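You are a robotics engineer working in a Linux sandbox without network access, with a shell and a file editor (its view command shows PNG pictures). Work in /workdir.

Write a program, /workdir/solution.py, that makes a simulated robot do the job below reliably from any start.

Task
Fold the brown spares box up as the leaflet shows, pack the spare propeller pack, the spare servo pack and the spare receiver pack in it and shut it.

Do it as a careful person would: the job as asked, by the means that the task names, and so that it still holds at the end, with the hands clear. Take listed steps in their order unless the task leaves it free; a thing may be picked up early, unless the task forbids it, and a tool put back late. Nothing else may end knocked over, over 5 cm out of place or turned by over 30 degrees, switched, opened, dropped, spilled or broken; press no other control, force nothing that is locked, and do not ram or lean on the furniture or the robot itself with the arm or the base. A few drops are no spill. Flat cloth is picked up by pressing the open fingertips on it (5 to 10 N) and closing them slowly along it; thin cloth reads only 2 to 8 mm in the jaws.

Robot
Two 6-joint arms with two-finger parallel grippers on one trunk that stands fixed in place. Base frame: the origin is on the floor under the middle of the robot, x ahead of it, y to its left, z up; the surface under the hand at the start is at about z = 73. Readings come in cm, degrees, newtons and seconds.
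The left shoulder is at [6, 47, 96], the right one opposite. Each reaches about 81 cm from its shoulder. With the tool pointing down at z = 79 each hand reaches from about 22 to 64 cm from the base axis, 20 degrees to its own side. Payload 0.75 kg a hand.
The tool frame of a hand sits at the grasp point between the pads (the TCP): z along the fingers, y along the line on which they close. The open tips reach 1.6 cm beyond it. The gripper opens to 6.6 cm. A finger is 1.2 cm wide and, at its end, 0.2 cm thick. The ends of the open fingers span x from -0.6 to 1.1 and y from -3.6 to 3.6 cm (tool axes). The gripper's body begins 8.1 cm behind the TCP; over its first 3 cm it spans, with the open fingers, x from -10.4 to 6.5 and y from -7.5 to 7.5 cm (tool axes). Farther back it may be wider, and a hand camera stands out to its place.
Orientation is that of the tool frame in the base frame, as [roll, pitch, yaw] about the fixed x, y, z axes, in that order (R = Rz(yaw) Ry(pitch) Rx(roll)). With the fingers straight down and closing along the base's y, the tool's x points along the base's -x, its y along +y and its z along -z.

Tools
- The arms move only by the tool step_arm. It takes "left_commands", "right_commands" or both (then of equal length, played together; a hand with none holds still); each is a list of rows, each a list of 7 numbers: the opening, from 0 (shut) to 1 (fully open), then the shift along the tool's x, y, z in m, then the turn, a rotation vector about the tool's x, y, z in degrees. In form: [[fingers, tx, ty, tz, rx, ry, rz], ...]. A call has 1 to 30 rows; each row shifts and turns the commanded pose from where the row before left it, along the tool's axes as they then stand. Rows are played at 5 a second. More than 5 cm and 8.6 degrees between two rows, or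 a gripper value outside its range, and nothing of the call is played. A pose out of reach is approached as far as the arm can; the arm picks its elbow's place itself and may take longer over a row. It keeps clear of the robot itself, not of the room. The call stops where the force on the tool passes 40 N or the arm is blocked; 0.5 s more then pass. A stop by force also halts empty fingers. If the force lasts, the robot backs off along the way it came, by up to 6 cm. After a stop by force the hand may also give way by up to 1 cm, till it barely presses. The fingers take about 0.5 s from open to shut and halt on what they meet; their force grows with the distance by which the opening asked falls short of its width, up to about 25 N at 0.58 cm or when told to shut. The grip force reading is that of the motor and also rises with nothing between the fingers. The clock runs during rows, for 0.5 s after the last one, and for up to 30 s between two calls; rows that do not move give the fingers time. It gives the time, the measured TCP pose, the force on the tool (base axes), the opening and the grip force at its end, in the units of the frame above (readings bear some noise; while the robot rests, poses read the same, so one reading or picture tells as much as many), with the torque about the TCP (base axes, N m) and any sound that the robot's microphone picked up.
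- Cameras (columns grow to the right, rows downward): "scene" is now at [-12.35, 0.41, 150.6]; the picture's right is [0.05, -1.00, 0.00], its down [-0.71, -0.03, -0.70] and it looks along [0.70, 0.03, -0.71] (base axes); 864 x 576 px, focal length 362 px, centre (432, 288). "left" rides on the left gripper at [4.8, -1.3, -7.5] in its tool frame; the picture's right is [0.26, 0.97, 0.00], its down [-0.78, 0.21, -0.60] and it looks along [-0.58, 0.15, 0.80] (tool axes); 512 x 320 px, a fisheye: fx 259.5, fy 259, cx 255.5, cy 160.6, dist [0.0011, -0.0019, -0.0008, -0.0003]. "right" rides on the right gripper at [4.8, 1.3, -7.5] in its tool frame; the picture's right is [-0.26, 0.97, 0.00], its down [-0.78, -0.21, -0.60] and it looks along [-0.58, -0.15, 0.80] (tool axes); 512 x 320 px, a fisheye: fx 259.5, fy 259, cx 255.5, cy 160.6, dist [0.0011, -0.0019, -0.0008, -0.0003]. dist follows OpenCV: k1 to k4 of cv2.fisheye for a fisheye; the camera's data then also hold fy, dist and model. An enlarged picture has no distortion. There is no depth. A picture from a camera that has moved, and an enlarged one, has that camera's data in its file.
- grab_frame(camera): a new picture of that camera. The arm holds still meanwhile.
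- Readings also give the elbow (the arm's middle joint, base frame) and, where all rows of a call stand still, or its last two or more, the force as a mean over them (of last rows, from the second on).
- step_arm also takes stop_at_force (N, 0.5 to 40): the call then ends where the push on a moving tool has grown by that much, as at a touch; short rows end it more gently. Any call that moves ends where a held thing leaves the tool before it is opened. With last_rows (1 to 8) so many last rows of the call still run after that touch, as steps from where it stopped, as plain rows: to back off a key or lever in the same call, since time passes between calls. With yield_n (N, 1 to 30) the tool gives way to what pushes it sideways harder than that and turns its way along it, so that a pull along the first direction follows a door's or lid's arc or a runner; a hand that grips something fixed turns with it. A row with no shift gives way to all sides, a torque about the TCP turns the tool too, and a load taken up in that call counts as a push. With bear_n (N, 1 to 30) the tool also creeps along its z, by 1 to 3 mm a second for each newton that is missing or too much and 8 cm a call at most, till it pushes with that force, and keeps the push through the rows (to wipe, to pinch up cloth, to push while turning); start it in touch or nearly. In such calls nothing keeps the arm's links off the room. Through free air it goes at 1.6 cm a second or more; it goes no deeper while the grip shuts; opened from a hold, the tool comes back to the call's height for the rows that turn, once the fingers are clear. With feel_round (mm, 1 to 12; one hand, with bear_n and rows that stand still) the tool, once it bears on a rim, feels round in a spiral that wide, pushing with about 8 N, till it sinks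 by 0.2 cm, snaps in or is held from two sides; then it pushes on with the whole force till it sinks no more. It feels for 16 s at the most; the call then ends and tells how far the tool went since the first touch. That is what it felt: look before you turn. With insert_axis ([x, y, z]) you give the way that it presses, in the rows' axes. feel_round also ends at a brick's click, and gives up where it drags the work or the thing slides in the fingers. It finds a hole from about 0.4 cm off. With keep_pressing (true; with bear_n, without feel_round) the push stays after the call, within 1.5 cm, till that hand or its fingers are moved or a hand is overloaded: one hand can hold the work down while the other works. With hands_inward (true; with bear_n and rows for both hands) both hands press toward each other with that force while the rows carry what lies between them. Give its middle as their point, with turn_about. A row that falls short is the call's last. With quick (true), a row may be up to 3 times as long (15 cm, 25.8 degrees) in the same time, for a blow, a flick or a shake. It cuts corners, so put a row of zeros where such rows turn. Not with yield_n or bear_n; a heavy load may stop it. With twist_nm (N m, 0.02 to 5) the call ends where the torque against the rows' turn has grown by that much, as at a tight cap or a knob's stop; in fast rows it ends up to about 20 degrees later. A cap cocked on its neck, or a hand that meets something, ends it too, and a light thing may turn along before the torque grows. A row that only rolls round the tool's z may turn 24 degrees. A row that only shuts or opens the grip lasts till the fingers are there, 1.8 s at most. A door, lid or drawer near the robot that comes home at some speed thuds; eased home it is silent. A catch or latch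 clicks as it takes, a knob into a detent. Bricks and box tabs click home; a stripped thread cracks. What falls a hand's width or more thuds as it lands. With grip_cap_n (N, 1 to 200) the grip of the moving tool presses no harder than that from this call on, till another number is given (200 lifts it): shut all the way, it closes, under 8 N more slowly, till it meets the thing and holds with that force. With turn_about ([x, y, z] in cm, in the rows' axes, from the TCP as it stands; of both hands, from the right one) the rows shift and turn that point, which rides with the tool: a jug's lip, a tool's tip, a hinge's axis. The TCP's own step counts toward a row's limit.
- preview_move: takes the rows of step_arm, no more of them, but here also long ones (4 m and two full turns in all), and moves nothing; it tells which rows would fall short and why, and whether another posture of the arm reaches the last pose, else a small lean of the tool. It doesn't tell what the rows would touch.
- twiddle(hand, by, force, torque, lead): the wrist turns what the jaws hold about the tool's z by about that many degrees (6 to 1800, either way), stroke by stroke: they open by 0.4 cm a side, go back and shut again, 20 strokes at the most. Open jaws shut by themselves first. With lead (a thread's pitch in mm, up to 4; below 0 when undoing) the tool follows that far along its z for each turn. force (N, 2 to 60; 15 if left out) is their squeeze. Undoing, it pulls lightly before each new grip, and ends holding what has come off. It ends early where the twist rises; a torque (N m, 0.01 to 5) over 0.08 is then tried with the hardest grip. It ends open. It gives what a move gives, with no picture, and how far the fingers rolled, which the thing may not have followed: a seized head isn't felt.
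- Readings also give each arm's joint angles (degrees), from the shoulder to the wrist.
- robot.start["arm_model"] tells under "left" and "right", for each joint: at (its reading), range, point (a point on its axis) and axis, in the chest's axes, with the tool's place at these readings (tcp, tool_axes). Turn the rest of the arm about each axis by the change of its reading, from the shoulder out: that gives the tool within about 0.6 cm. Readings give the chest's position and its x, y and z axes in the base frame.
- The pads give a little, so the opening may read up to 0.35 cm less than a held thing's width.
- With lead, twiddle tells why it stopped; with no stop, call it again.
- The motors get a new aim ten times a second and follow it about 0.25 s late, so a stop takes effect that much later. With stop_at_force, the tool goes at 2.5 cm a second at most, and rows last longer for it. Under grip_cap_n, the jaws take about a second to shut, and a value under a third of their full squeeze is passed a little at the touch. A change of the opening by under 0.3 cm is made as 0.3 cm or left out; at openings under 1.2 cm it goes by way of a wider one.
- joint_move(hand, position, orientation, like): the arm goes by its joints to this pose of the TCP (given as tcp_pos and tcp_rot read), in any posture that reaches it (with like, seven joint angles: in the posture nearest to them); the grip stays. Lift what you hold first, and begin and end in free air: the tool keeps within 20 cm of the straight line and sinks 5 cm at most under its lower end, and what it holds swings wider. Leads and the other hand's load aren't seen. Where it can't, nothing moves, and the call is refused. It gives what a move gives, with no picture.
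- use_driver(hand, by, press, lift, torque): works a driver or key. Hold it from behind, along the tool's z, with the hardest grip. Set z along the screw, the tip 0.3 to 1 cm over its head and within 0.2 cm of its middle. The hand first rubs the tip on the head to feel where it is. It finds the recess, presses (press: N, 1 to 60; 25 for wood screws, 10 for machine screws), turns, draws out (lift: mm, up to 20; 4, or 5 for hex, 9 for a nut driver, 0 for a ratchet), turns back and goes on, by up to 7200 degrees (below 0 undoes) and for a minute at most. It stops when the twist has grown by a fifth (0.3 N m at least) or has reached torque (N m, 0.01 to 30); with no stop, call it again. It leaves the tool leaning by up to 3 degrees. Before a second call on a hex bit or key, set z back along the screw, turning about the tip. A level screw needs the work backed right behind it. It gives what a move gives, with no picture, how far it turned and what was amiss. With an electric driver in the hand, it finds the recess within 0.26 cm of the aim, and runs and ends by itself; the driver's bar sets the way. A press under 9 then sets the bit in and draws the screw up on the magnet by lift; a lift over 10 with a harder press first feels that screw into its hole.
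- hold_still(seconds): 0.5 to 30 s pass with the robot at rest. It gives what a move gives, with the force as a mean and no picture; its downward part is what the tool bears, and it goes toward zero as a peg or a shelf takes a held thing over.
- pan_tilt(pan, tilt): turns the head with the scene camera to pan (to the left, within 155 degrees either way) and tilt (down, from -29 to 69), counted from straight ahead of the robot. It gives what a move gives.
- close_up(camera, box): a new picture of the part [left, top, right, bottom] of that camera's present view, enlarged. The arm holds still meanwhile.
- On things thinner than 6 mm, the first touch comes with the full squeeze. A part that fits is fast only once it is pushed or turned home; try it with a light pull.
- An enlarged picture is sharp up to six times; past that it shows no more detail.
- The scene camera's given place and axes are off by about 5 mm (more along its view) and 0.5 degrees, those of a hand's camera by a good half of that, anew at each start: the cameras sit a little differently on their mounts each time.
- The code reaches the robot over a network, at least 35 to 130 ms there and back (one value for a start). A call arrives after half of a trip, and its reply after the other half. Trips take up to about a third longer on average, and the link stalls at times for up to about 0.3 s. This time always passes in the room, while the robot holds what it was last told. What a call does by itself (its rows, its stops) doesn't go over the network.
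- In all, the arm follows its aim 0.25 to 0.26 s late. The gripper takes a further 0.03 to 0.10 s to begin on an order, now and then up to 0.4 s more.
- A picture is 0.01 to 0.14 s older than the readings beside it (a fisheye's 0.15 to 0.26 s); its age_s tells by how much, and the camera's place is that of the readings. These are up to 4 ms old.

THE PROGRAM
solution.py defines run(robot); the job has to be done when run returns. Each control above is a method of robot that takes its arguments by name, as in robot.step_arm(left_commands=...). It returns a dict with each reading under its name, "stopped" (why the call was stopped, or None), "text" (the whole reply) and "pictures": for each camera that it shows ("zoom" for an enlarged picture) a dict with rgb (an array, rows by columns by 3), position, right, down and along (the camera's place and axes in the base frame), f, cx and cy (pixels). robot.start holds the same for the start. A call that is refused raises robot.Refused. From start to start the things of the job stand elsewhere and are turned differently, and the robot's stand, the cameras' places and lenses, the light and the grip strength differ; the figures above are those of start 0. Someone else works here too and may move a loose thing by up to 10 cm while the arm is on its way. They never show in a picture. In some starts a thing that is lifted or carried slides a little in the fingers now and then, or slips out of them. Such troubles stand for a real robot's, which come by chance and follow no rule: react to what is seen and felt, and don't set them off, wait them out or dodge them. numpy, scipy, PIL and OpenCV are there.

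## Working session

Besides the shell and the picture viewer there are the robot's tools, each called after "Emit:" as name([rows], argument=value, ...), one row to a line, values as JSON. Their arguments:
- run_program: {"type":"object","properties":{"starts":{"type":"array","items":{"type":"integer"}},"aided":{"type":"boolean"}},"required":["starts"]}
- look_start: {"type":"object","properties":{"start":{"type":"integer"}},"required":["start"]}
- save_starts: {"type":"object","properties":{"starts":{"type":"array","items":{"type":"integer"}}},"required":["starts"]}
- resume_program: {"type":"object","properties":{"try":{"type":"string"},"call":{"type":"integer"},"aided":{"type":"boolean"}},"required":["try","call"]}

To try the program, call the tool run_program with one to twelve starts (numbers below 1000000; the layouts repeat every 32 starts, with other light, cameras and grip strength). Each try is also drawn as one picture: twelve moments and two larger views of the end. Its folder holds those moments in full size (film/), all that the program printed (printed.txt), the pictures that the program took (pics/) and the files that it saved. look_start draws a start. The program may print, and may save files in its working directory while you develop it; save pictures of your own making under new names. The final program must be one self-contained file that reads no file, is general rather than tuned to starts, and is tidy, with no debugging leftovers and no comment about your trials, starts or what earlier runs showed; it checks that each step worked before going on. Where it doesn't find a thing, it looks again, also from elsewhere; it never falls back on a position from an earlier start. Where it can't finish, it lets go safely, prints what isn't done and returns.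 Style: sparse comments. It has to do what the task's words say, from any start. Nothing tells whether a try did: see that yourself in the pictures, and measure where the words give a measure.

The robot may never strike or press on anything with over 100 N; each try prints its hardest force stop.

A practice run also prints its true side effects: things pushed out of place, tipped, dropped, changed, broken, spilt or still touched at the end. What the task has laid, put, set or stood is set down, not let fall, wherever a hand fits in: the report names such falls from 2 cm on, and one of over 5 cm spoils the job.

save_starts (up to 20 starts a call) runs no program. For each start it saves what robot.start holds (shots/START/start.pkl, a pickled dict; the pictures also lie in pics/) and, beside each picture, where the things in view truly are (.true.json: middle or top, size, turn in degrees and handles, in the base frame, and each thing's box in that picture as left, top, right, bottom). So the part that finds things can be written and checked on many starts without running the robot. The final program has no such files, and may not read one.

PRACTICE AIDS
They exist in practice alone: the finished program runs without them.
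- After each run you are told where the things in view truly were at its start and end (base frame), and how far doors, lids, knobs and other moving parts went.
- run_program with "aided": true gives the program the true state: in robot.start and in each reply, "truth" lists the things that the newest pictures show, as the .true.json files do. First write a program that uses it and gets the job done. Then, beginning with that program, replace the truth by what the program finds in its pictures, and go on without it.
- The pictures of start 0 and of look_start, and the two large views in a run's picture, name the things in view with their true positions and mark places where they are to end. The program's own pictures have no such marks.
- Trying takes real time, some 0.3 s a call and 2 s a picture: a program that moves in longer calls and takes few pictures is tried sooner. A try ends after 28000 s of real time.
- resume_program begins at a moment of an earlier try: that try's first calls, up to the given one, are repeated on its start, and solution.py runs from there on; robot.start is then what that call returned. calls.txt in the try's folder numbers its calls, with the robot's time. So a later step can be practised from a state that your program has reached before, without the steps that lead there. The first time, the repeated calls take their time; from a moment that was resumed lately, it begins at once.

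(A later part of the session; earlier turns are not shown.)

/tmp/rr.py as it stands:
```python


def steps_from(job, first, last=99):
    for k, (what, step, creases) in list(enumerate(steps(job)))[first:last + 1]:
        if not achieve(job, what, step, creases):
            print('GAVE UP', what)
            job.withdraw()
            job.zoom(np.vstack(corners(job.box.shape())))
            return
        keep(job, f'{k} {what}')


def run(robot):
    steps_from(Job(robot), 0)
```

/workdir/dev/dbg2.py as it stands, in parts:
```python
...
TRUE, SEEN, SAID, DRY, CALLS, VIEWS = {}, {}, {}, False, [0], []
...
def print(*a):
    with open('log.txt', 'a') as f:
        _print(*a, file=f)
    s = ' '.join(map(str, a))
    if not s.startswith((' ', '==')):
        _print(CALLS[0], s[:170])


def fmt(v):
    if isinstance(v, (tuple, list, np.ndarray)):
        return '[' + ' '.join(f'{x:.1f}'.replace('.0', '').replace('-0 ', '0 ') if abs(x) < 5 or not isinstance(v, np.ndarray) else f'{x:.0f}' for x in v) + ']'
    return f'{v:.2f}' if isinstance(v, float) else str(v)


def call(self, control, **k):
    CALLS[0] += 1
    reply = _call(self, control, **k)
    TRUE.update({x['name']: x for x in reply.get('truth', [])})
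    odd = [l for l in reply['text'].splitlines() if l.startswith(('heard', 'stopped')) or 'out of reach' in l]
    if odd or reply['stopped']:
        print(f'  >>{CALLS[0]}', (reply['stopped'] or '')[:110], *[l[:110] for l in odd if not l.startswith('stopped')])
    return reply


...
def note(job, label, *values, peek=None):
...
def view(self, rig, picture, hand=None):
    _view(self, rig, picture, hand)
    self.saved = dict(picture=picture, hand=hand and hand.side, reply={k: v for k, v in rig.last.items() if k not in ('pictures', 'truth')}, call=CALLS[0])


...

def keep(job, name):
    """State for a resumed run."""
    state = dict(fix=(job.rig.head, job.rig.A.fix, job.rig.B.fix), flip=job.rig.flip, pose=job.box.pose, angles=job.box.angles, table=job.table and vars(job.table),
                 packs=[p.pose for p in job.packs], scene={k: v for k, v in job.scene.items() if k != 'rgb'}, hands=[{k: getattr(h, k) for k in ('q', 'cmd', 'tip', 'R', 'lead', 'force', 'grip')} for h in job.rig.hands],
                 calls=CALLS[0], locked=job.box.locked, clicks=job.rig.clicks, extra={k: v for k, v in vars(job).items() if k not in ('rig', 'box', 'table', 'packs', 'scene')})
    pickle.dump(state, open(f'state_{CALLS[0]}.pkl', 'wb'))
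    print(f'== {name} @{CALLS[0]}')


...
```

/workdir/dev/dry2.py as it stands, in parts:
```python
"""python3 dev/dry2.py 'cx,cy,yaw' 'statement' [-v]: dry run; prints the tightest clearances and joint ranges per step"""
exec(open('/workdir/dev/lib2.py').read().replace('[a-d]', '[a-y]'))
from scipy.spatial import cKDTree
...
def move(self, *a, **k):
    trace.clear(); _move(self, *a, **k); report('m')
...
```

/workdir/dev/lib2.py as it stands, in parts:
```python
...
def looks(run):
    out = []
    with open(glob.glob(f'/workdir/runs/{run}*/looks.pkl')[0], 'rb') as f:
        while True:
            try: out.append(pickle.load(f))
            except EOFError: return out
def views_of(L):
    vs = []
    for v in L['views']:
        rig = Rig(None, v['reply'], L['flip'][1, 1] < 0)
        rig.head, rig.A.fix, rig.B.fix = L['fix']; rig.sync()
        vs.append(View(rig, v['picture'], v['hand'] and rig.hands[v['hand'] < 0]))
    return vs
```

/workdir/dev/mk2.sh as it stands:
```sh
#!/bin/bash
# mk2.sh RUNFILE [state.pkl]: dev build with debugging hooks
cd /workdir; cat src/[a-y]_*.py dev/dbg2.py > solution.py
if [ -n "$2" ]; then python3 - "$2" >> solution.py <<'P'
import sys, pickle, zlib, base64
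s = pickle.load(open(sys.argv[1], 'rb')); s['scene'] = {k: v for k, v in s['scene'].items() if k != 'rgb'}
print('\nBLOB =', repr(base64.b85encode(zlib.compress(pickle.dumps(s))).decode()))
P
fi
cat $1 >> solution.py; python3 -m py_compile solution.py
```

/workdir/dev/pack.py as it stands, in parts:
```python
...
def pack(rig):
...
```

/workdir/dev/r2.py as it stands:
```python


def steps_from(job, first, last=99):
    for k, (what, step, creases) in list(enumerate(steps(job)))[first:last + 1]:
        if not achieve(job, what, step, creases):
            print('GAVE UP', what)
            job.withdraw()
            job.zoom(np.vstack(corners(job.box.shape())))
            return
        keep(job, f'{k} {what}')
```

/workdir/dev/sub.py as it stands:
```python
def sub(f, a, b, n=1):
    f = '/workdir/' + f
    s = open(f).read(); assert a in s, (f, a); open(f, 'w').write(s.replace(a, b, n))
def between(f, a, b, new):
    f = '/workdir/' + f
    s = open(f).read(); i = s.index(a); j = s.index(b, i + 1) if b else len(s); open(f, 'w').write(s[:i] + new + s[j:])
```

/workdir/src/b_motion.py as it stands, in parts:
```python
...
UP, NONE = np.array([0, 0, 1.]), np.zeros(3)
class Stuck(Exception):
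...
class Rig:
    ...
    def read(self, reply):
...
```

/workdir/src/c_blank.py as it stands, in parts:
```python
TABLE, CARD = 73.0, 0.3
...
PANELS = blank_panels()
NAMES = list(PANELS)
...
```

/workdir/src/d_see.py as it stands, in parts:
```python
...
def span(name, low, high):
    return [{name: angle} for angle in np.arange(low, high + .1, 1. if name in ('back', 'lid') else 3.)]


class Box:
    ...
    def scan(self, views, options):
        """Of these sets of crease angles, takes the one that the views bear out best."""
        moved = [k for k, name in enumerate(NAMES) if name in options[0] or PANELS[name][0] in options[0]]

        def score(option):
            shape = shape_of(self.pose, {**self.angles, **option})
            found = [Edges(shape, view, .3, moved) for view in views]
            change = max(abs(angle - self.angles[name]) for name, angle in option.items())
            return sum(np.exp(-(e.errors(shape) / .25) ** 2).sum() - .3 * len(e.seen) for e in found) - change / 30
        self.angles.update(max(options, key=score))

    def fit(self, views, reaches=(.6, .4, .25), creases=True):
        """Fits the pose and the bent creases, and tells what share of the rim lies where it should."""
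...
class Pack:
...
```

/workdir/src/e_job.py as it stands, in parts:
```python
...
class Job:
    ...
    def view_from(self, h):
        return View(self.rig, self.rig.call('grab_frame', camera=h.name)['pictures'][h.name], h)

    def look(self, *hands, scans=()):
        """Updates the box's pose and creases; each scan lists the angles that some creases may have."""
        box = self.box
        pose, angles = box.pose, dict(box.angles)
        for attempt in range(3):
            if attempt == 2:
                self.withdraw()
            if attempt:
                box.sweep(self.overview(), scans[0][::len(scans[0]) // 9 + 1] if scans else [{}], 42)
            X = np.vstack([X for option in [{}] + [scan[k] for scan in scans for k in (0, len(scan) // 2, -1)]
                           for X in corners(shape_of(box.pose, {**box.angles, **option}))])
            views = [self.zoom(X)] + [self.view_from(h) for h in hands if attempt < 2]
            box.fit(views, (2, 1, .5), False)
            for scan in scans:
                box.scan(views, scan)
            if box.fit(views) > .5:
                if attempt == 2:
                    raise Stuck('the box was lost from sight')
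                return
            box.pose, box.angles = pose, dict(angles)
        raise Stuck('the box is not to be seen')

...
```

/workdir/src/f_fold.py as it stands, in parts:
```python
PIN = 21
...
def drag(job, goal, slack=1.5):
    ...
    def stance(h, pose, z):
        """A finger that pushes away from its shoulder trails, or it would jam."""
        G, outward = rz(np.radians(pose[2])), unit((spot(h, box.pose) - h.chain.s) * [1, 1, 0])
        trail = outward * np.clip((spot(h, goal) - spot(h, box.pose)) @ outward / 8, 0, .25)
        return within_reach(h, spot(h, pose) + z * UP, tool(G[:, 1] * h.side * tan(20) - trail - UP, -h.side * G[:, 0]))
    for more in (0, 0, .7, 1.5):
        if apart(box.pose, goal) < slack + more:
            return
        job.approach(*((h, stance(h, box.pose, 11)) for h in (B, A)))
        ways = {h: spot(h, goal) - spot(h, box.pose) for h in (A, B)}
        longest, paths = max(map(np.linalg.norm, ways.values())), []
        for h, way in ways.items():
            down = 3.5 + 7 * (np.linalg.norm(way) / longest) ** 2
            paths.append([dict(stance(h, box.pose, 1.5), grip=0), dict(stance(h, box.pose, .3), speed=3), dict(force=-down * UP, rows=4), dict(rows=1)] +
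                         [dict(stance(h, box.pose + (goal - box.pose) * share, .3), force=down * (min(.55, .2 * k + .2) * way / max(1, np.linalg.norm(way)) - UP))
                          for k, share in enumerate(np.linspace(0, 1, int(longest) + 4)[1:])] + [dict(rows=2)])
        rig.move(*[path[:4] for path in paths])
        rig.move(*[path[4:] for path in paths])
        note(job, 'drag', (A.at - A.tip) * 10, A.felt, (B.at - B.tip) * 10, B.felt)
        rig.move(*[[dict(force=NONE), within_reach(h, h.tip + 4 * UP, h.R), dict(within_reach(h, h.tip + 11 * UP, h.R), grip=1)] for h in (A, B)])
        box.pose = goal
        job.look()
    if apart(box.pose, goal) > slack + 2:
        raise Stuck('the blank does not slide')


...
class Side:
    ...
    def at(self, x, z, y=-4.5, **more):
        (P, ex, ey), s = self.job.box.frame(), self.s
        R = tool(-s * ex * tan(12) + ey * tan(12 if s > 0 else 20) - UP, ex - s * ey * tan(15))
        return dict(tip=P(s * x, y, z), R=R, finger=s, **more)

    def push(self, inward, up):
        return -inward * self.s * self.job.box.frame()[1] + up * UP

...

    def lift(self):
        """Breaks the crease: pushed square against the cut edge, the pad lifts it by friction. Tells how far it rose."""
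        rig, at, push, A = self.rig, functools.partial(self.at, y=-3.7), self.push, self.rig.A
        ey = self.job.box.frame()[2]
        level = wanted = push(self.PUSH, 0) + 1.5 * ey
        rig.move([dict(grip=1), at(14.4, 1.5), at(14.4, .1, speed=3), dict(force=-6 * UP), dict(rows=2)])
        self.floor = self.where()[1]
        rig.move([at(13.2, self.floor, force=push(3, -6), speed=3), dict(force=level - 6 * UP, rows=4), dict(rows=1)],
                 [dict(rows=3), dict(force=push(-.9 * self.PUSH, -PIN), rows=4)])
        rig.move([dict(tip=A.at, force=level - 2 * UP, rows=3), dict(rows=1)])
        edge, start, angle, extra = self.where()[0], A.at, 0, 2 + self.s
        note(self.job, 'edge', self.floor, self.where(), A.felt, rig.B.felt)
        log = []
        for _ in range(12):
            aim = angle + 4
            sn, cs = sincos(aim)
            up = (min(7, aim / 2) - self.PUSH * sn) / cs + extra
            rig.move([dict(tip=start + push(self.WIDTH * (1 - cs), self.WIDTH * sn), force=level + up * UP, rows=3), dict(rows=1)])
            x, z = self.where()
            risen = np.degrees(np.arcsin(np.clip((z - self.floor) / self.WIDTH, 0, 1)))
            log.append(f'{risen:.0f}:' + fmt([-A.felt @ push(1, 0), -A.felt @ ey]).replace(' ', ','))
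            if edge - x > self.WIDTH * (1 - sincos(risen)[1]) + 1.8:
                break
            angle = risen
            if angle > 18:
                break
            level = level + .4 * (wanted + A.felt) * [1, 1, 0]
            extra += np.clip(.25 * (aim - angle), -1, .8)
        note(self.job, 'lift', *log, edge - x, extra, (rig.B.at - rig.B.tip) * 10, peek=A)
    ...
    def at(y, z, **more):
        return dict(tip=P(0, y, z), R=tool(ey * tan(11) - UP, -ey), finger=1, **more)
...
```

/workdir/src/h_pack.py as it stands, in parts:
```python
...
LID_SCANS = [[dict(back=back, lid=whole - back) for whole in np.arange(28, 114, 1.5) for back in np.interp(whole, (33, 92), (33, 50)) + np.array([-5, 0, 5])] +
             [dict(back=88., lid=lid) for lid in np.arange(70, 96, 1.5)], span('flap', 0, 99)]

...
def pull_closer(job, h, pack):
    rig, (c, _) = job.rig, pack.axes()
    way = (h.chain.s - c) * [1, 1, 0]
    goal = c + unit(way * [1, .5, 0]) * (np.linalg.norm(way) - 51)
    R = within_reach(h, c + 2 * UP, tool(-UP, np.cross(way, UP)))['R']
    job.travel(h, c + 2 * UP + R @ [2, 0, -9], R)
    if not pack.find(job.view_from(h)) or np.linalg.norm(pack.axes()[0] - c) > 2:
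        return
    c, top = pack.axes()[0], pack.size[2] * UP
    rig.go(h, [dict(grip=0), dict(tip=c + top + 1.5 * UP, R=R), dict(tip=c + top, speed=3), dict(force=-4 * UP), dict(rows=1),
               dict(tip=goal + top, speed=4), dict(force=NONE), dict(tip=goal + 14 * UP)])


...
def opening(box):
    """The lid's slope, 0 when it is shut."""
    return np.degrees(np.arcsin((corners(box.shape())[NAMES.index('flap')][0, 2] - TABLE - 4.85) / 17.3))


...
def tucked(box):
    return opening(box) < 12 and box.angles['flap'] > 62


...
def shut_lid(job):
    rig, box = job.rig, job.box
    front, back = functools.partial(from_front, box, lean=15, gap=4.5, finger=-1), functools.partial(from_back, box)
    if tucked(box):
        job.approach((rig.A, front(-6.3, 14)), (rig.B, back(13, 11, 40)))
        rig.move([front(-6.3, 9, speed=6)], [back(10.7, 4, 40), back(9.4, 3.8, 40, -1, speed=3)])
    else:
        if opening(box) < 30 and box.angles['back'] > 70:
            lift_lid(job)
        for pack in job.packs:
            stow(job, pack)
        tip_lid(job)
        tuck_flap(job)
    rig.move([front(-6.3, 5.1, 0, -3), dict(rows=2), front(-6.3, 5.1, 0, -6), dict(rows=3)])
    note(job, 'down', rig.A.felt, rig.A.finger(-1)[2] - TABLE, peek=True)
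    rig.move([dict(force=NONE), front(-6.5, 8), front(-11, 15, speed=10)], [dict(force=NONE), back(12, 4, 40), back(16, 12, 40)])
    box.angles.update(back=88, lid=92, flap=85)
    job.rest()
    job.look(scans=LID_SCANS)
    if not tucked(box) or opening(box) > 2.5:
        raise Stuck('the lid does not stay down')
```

View /tmp/m.png

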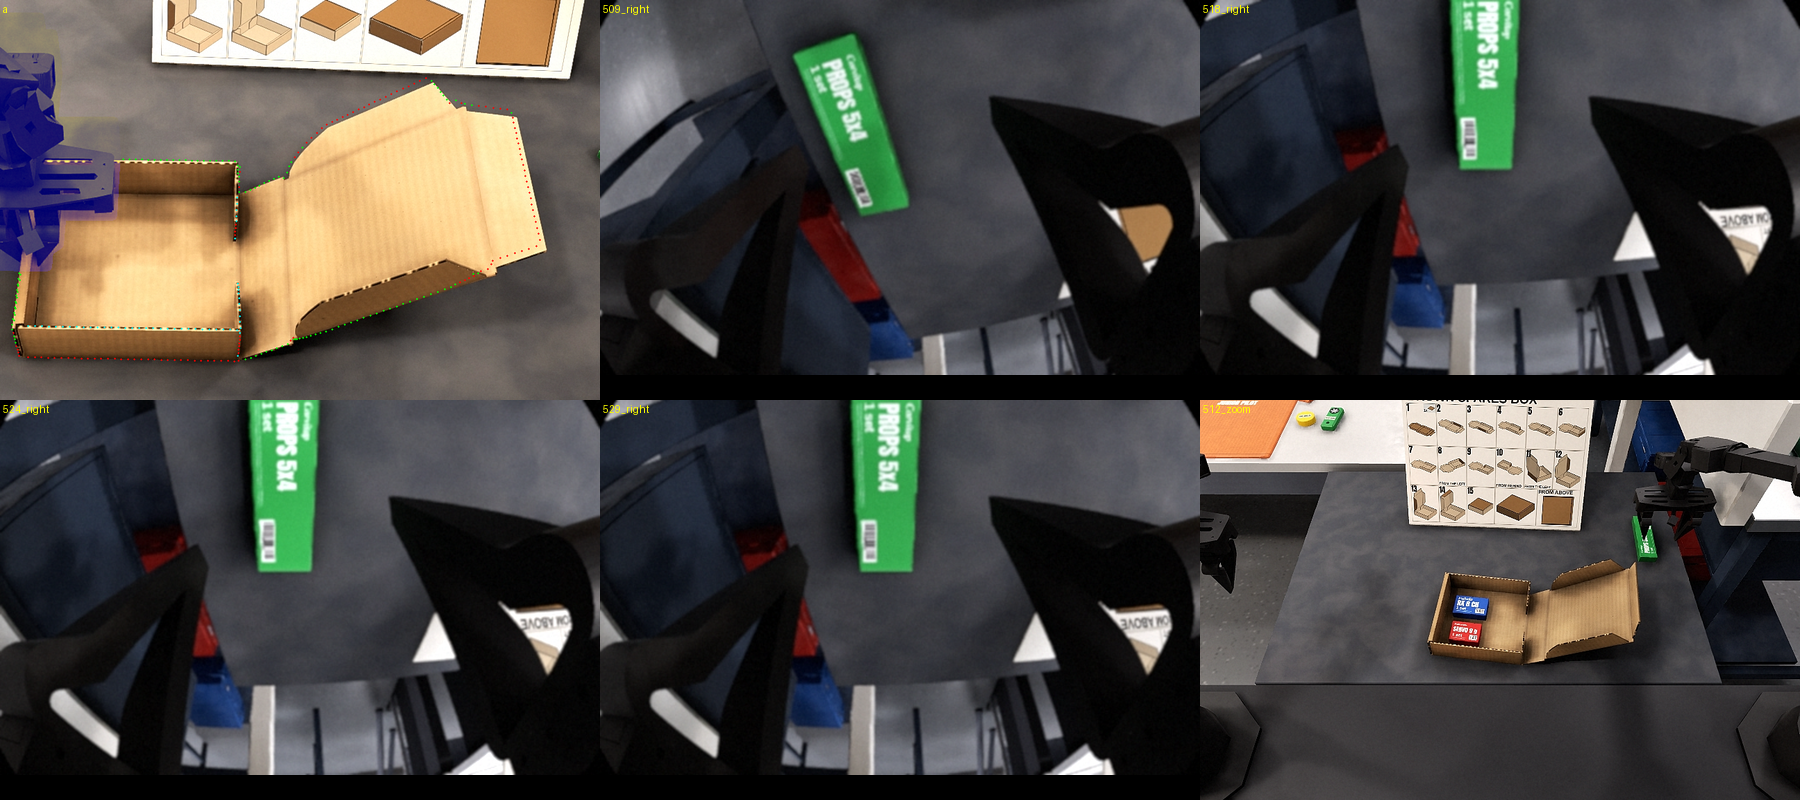

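```bash
cd /workdir && python3 - <<'E'
exec(open('/workdir/dev/sub.py').read())
f = 'src/d_see.py'
sub(f, "        moved = [k for k, name in enumerate(NAMES) if name in options[0] or PANELS[name][0] in options[0]]\n",
"""        moved = set(options[0])
        for name in NAMES:
            moved |= {name} if PANELS[name][0] in moved else set()
        moved = [NAMES.index(name) for name in moved]
""")
f = 'src/e_job.py'
sub(f, """            for scan in scans:
                box.scan(views, scan)
            if box.fit(views) > .5:
                if attempt == 2:
                    raise Stuck('the box was lost from sight')
                return
""", """            for enough in (.68, .5):
                for scan in scans:
                    box.scan(views, scan)
                if box.fit(views) > enough:
                    if attempt == 2:
                        raise Stuck('the box was lost from sight')
                    return
""")
f = 'src/h_pack.py'
sub(f, "span('flap', 0, 99)]", "span('flap', 0, 54) + span('flap', 72, 90)]")
sub(f, "box.angles['flap'] > 62", "box.angles['flap'] > 60")
sub(f, "or opening(box) > 2.5:", "or opening(box) > 4:")
sub(f, "R @ [2, 0, -9], R)\n    if not pack.find(job.view_from(h)) or np", "R @ [pack.size[0] / 3, 0, -10], R)\n    if pack.find(job.view_from(h)) and np")
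f = 'src/f_fold.py'
between(f, "        longest, paths = max(", "        note(job, 'drag'", """        rig.move(*[[dict(stance(h, box.pose, 1.5), grip=0), dict(stance(h, box.pose, .3), speed=3), dict(force=-4 * UP, rows=3), dict(rows=1)] for h in (A, B)])
        longest, paths = max(map(np.linalg.norm, ways.values())), []
        for h, way in ways.items():
            down, z = 5 + 6 * (np.linalg.norm(way) / longest) ** 2, h.at[2] - TABLE
            paths.append([dict(stance(h, box.pose, z), force=-down * UP, rows=3)] +
                         [dict(stance(h, box.pose + (goal - box.pose) * share, z), force=down * (min(.55, .2 * k + .2) * way / max(1, np.linalg.norm(way)) - UP))
                          for k, share in enumerate(np.linspace(0, 1, int(longest) + 4)[1:])] + [dict(rows=2)])
        rig.move(*paths)
""")
sub(f, "push(-.9 * self.PUSH, -PIN)", "push(-.85 * self.PUSH, -PIN - 3 + 3 * self.s)")
sub(f, """        rig.move([dict(tip=A.at, force=level - 2 * UP, rows=3), dict(rows=1)])
""", """        rig.move([dict(tip=A.at, force=level - 2 * UP, rows=3), dict(rows=1)], self.bear())
""")
sub(f, "force=level + up * UP, rows=3), dict(rows=1)])", "force=level + up * UP, rows=3), dict(rows=1)], self.bear())")
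sub(f, "    def lift(self):", '''    def bear(self):
        """Keeps up the pin's push, which changes as its arm is drawn aside."""
        B = self.rig.B
        return [dict(force=B.force - np.clip(.7 * (25 - B.felt[2]), -3, 3) * UP)]

    def lift(self):''')
sub(f, "fmt([-A.felt @ push(1, 0), -A.felt @ ey])", "fmt([-A.felt @ push(1, 0), -A.felt @ ey, rig.B.felt[2]])")
sub('dev/dbg2.py', "def keep(job, name):", '''_find = Pack.find


def find(self, view):
    ok = _find(self, view)
    t = TRUE.get(f'spare {self.name} pack')
    if t:
        m = FLIP[0]
        true = np.array([t['centre'][0], t['centre'][1] * m, t['yaw'] * m])
        d = (self.pose - true + 90) % 180 - 90 if ok else NONE
        if not ok or np.abs(d / [1, 1, 6]).max() > .8 or np.linalg.norm(true[:2] - SAID.get(self.name, NONE[:2])) > .7 or t['tilt'] > 3:
            print(f' {CALLS[0]} find {self.name} {"hand" if view.hand else "head"} {ok} true {true[0]:.1f},{true[1]:.1f},{true[2]:.0f} z{t["centre"][2]:.1f} tilt{t["tilt"]} e{fmt(d)} m{self.misfit:.2f}')
        SAID[self.name] = true[:2]
    return ok


Pack.find, FLIP = find, [1]


def keep(job, name):''')
sub('dev/dbg2.py', "    CALLS[0] += 1\n", "    CALLS[0] += 1\n    FLIP[0] = self.flip[1, 1]\n")
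E
cat > dev/regress.py <<'E'
"""python3 dev/regress.py key run...: redo the looks whose scans name that crease"""
exec(open('/workdir/dev/lib2.py').read().replace('[a-d]', '[a-h]'))
key = sys.argv[1]
for run in sys.argv[2:]:
    out = []
    for l in looks(run):
        if any(key in str(list(s[0])) for s in l['scans']):
            box = Box(); box.pose, box.angles = l['before']['pose'], dict(l['before']['angles']); vs = views_of(l)
            box.locked = {k for k, a in box.angles.items() if a in (90, 80, 99)}
            box.fit(vs, (2, 1, .5), False)
            for enough in (.68, .5):
                for s in l['scans']: box.scan(vs, LID_SCANS[1] if s[-1] == {'flap': 99.} else s)
                q = box.fit(vs)
                if q > enough: break
            names = [n for s in l['scans'] for n in s[0]]
            out.append(f"{l['call']}:" + ','.join(f"{box.angles[n] - l['true'].get(n, 0):+.0f}" for n in names) + f"q{q * 100:.0f}")
    print(run[4:], *out, flush=True)
E
(python3 dev/regress.py "'back'" 083_start21 083_start28 083_start26 083_start12 &  python3 dev/regress.py "'back'" 083_start14 083_start3 083_start6 081_start18; wait)
```

```text
start21 361:+38q84 374:+2,+2,-1q79 397:+1,+1,+1q83 406:-1,+4q78 490:-1,+1,-20q80 496:-1,-3,-11q82 498:-1,-4,-14q81 504:-1,-3,-14q82 506:-1,-3,-14q81 512:-1,-3,-14q82
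start14 371:+38q85 386:+1,+3,-1q77 400:+1,+3,+1q86 409:-1,+4q79 496:-1,+1,-17q90 502:-1,-3,-10q86 504:-1,-3,-14q86 510:-1,-3,-14q88 512:-1,-3,-14q86 518:-1,-3,-14q87
start3 352:+38q90 367:+2,+1,-1q73 381:+2,+2,+2q86 390:+0,+4q82 479:-1,+1,-17q92 485:-0,-3,-8q81
start6 425:+38q86 440:+2,+3,-1q74 454:+1,+3,+1q85 463:-1,+3q80 568:-1,+1,-18q85 574:-1,-4,-7q80
start28 410:+38q82 424:+3,+2,+3q78 437:+2,+2,-1q78 448:+1,+3q74 534:-0,+0,-16q81 540:-1,-3,-10q77 542:-1,-3,-14q77 548:-1,-3,-14q72 550:-1,-3,-14q77 556:-1,-3,-14q77
start18 407:+38q80 420:-1,+26,+1q69 443:-0,+27,+1q76 453:+0,+3q72
start26 356:+38q81 371:+2,+2,-1q78 385:+2,+2,+2q79 394:-0,+1q77 480:-0,+0,-19q75 486:-1,-4,-8q79 488:-1,-4,-14q79 500:-1,-4,-8q79 502:-1,-4,-14q79 514:-1,-4,-8q79
start12 381:+38q81 396:+2,+2,-2q77 410:+1,+3,+1q80 419:-0,+3q76 564:-1,+1,-17q82 570:-1,-3,-8q73 572:-1,-3,-14q80 584:-1,-4,-10q80
```

```bash
cd /workdir && ls && wc -l src/*.py && cat dev/go.sh
```

```text
__pycache__
bak
dev
pics
runs
shots
solution.py
src
start0
   72 src/a_kin.py
  178 src/b_motion.py
   84 src/c_blank.py
  305 src/d_see.py
  165 src/e_job.py
  330 src/f_fold.py
  185 src/g_back.py
  331 src/h_pack.py
   46 src/y_run.py
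   13 src/z_main.py
 1709 total
#!/bin/bash
# go.sh 'python statement using robot' [state.pkl]
cd /workdir; (cat dev/r2.py; echo; echo "def run(robot):"; echo "    $1") > /tmp/rr.py; dev/mk2.sh /tmp/rr.py $2
```

```bash
cd /workdir && cat src/a_kin.py src/b_motion.py
```

```text
import contextlib
import functools
import itertools
import re

import cv2
import numpy as np
from scipy.spatial.transform import Rotation as Rot

UPPER, FORE, HAND, BEND = 30.585, 30.0, 19.97, np.radians(11.23)
TOOL = np.array([[0, 0, 1.], [0, 1, 0], [-1, 0, 0]])
LIMITS = np.radians([[-175, 175], [-104, 70], [2, 178], [-175, 175], [-105, 126], [-175, 175]])


def rx(a):
    c, s = np.cos(a), np.sin(a)
    return np.array([[1, 0, 0], [0, c, -s], [0, s, c]])


def ry(a):
    c, s = np.cos(a), np.sin(a)
    return np.array([[c, 0, s], [0, 1, 0], [-s, 0, c]])


def rz(a):
    c, s = np.cos(a), np.sin(a)
    return np.array([[c, -s, 0], [s, c, 0], [0, 0, 1]])


def wrap(a):
    return (a + np.pi) % (2 * np.pi) - np.pi


class Chain:
    def __init__(self, shoulder):
        self.s = np.array(shoulder, float)

    def fk(self, q, jac=False):
        A = rz(q[0])
        elbow = self.s + A @ ry(q[1] + BEND) @ [0, 0, UPPER]
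        B = A @ ry(q[1] + q[2] - np.pi / 2)
        wrist = elbow + B[:, 0] * FORE
        C = B @ rx(q[3])
        D = C @ ry(q[4])
        p = wrist + D[:, 0] * HAND
        R = D @ rx(q[5]) @ TOOL
        if not jac:
            return p, R
        axes = np.array([[0, 0, 1], A[:, 1], A[:, 1], B[:, 0], C[:, 1], D[:, 0]])
        pts = np.array([self.s, self.s, elbow, wrist, wrist, wrist])
        return p, R, np.vstack([np.cross(axes, p - pts).T, axes.T])

    def ik(self, p, R, near=None):
        w = p - R[:, 2] * HAND - self.s
        d = np.linalg.norm(w)
        if d > UPPER + FORE - 0.02:
            return None
        q0 = np.arctan2(w[1], w[0])
        up = np.arctan2(w[2], np.hypot(w[0], w[1]))
        a = np.arccos((UPPER ** 2 + d * d - FORE ** 2) / (2 * UPPER * d))
        b = np.arccos((FORE ** 2 + d * d - UPPER ** 2) / (2 * FORE * d))
        q1 = np.pi / 2 - up - a - BEND
        q2 = b - up - q1 + np.pi / 2
        M = (rz(q0) @ ry(b - up)).T @ R @ TOOL.T
        q4 = np.arccos(np.clip(M[0, 0], -1, 1))
        q3, q5 = np.arctan2(M[1, 0], -M[2, 0]), np.arctan2(M[0, 1], M[0, 2])
        q = np.array([q0, q1, q2, q3, q4, q5])
        if near is not None:
            f = np.array([q0, q1, q2, wrap(q3 + np.pi), -q4, wrap(q5 + np.pi)])
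            if np.abs(f - near).sum() < np.abs(q - near).sum():
                return f
        return q


TIP, JAW, OPEN = np.array([0.25, 0, 1.6]), 3.3, 6.6
STIFF = np.array([72, 225, 240, 58, 85, 20])
UP, NONE = np.array([0, 0, 1.]), np.zeros(3)


class Stuck(Exception):
    pass


def unit(v):
    return np.asarray(v, float) / np.linalg.norm(v)


def tan(degrees):
    return np.tan(np.radians(degrees))


def sincos(degrees):
    return np.sin(np.radians(degrees)), np.cos(np.radians(degrees))


def spin(axis, degrees):
    return Rot.from_rotvec(unit(axis) * np.radians(degrees)).as_matrix()


def tool(along, across):
    z = unit(along)
    y = unit(np.asarray(across, float) - z * (z @ across))
    return np.c_[np.cross(y, z), y, z]


def turn_between(A, B):
    return Rot.from_matrix(A.T @ B).as_rotvec()


class Hand:
    """Plans in true fingertip poses; commands allow for joint offsets, sag, friction and a wanted push."""

    def __init__(self, side, name):
        self.side, self.name = side, name
        self.chain = Chain([6, 47 * side, 96])
        self.signs = np.array([-side, 1, 1, -side, 1, -side])
        self.fix = np.zeros(15)  # shift and turn of the camera, joint offsets, shift of the shoulder
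        self.cmd = self.tip = self.R = self.q = None
        self.lead, self.force, self.grip = np.zeros(6), NONE, 1.0

    def corrected(self, q, p, R, fix):
        (p0, R0), (p1, R1) = self.chain.fk(q), self.chain.fk(q + np.radians(fix[6:12]))
        return p1 + fix[12:] + R1 @ R0.T @ (p - p0), R1 @ R0.T @ R

    def joints(self, tip, R, near=None):
        q = self.chain.ik(tip - R @ TIP - self.fix[12:], R, near)
        if q is None:
            raise Stuck(f'the {self.name} hand cannot reach {np.round(tip)}')
        return q - np.radians(self.fix[6:12])

    def finger(self, which):
        return self.at + self.facing[:, 1] * which * self.gap / 2

    def sag(self, q):
        _, R, J = self.chain.fk(q, True)
        lever = J[2] + np.cross(J[3:].T, -12 * R[:, 2])[:, 2]
        return np.radians(lever * [0, 0.025, 0.016, 0.1, 0.06, 0]), lever, R, J

    def command(self, q, force):
        sag, lever, R, J = self.sag(q)
        band = np.radians([0.27, 0.014 * abs(lever[1]), 0.34, 0.12, 0.15, 0.12])
        self.lead = np.clip(self.lead + 4 * (q - self.q), -band, band)
        self.q = q
        aim = q + sag + self.lead + (J[:3] + np.cross(J[3:].T, R @ TIP).T).T @ force / 100 / STIFF
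        if (aim < LIMITS[:, 0]).any() or (aim > LIMITS[:, 1]).any():
            raise Stuck(f'the {self.name} arm is at the end of a joint')
        return self.chain.fk(aim)

    def restart(self, q, tip, R):
        self.q, self.tip, self.R, self.lead, self.force = q, tip, R, np.zeros(6), NONE
        self.cmd = self.command(q, NONE)

    def rows(self, path):
        out = []
        for w in path:
            R, force, grip = w.get('R', self.R), w.get('force', self.force), w.get('grip', self.grip)
            tip = w.get('tip', self.tip) - R[:, 1] * w.get('finger', 0) * JAW * grip
            t0, R0, f0, g0 = self.tip, self.R, self.force, self.grip
            turn = turn_between(R0, R)
            n = max(np.linalg.norm(tip - t0) * 5 / w.get('speed', 10), np.degrees(np.linalg.norm(turn)) / 6.5,
                    np.linalg.norm(force - f0) / 3, w.get('rows', 1))
            for s in np.linspace(0, 1, int(np.ceil(n - 1e-6)) + 1)[1:]:
                q = self.joints(t0 + (tip - t0) * s, R0 @ Rot.from_rotvec(turn * s).as_matrix(), self.q)
                out.append((g0 + (grip - g0) * s, *self.command(q, f0 + (force - f0) * s)))
            self.tip, self.R, self.force, self.grip = tip, R, force, grip
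        return out


def relative_rows(start, poses, flip):
    rows, (p0, R0) = [], start
    for grip, p, R in poses:
        step, turn = p - p0, turn_between(R0, R)
        m = int(np.ceil(max(np.linalg.norm(step) / 4.8, np.degrees(np.linalg.norm(turn)) / 8.4, 1e-6)))
        for _ in range(m):
            shift, roll = flip @ R0.T @ step / m / 100, flip[1, 1] * flip @ np.degrees(turn / m)
            rows.append([float(v) for v in (np.clip(grip, 0, 1), *shift, *roll)])
            R0 = R0 @ Rot.from_rotvec(turn / m).as_matrix()
        p0 = p
    return rows


class Rig:
    """Hand A works at the front of the box, B at the lid. With mirrored, left and right swap."""

    def __init__(self, robot, reply, mirrored=False):
        self.robot, self.clicks = robot, 0
        self.flip = np.diag([1., -1 if mirrored else 1, 1])
        self.hands = self.A, self.B = [Hand(side, 'left' if side * self.flip[1, 1] > 0 else 'right') for side in (1, -1)]
        self.head, self.last = np.zeros(6), reply
        self.sync()

    def call(self, control, **arguments):
        try:
            reply = getattr(self.robot, control)(**arguments)
        except self.robot.Refused as refusal:
            raise Stuck(f'{control} was refused: {refusal}') from None
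        self.clicks += reply['text'].count('click')
        if 'left_tcp_pos' in reply:
            self.read(reply)
        return reply

    def read(self, reply):
        self.last, M = reply, self.flip
        for h in self.hands:
            h.now = np.radians(np.delete(reply[h.name + '_joint angles'], 2)) * h.signs
            R = M @ Rot.from_euler('xyz', reply[h.name + '_tcp_rot'], degrees=True).as_matrix() @ M
            p, h.facing = h.corrected(h.now, M @ reply[h.name + '_tcp_pos'], R, h.fix)
            h.at, h.gap = p + h.facing @ TIP, reply[h.name + '_finger_gap']
            h.felt = M @ reply.get(h.name + '_mean force', reply[h.name + '_wrist_force'])

    def sync(self):
        self.read(self.last)
        for h in self.hands:
            h.restart(h.now, h.at, h.facing)

    def jump(self, h, tip, R):
        h.restart(h.joints(tip, R), tip, R)
        (p, R), M = h.cmd, self.flip
        reply = self.call('joint_move', hand=h.name, position=(M @ p).tolist(), orientation=Rot.from_matrix(M @ R @ M).as_euler('xyz', degrees=True).tolist(),
                          like=np.insert(np.degrees(h.q) * h.signs, 2, 0).tolist())
        if reply['stopped']:
            raise Stuck(reply['stopped'])

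    def move(self, a=(), b=(), **options):
        poses = {h: h.rows(path) for h, path in zip(self.hands, (a, b)) if len(path) or h.force.any()}
        n = max(map(len, poses.values()))
        for h, p in poses.items():
            p += [p[-1] if p else (h.grip, *h.cmd)] * (n - len(p))
        k = 0
        while k < n:
            for size in range(min(30, n - k), 0, -1):
                rows = {h: relative_rows(h.cmd, p[k:k + size], self.flip) for h, p in poses.items()}
                count = max(map(len, rows.values()))
                if count <= 30:
                    break
            reply = self.call('step_arm', **{h.name + '_commands': r + [[r[-1][0]] + [0] * 6] * (count - len(r)) for h, r in rows.items()}, **options)
            stopped = reply['stopped'] or next((line for line in reply['text'].splitlines() if 'out of reach' in line), '')
            if 'left the tool' in stopped:
                for h in poses:
                    h.cmd = h.chain.fk(h.now + h.sag(h.now)[0])
                k += max(1, min(size, int(re.search(r'row (\d+)', stopped)[1])) - 1)
            elif stopped:
                raise Stuck(stopped)
            else:
                k += size
                for h, p in poses.items():
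                    h.cmd = p[k - 1][1:]

    def go(self, h, path, **options):
        self.move(*((path, ()) if h is self.A else ((), path)), **options)
```

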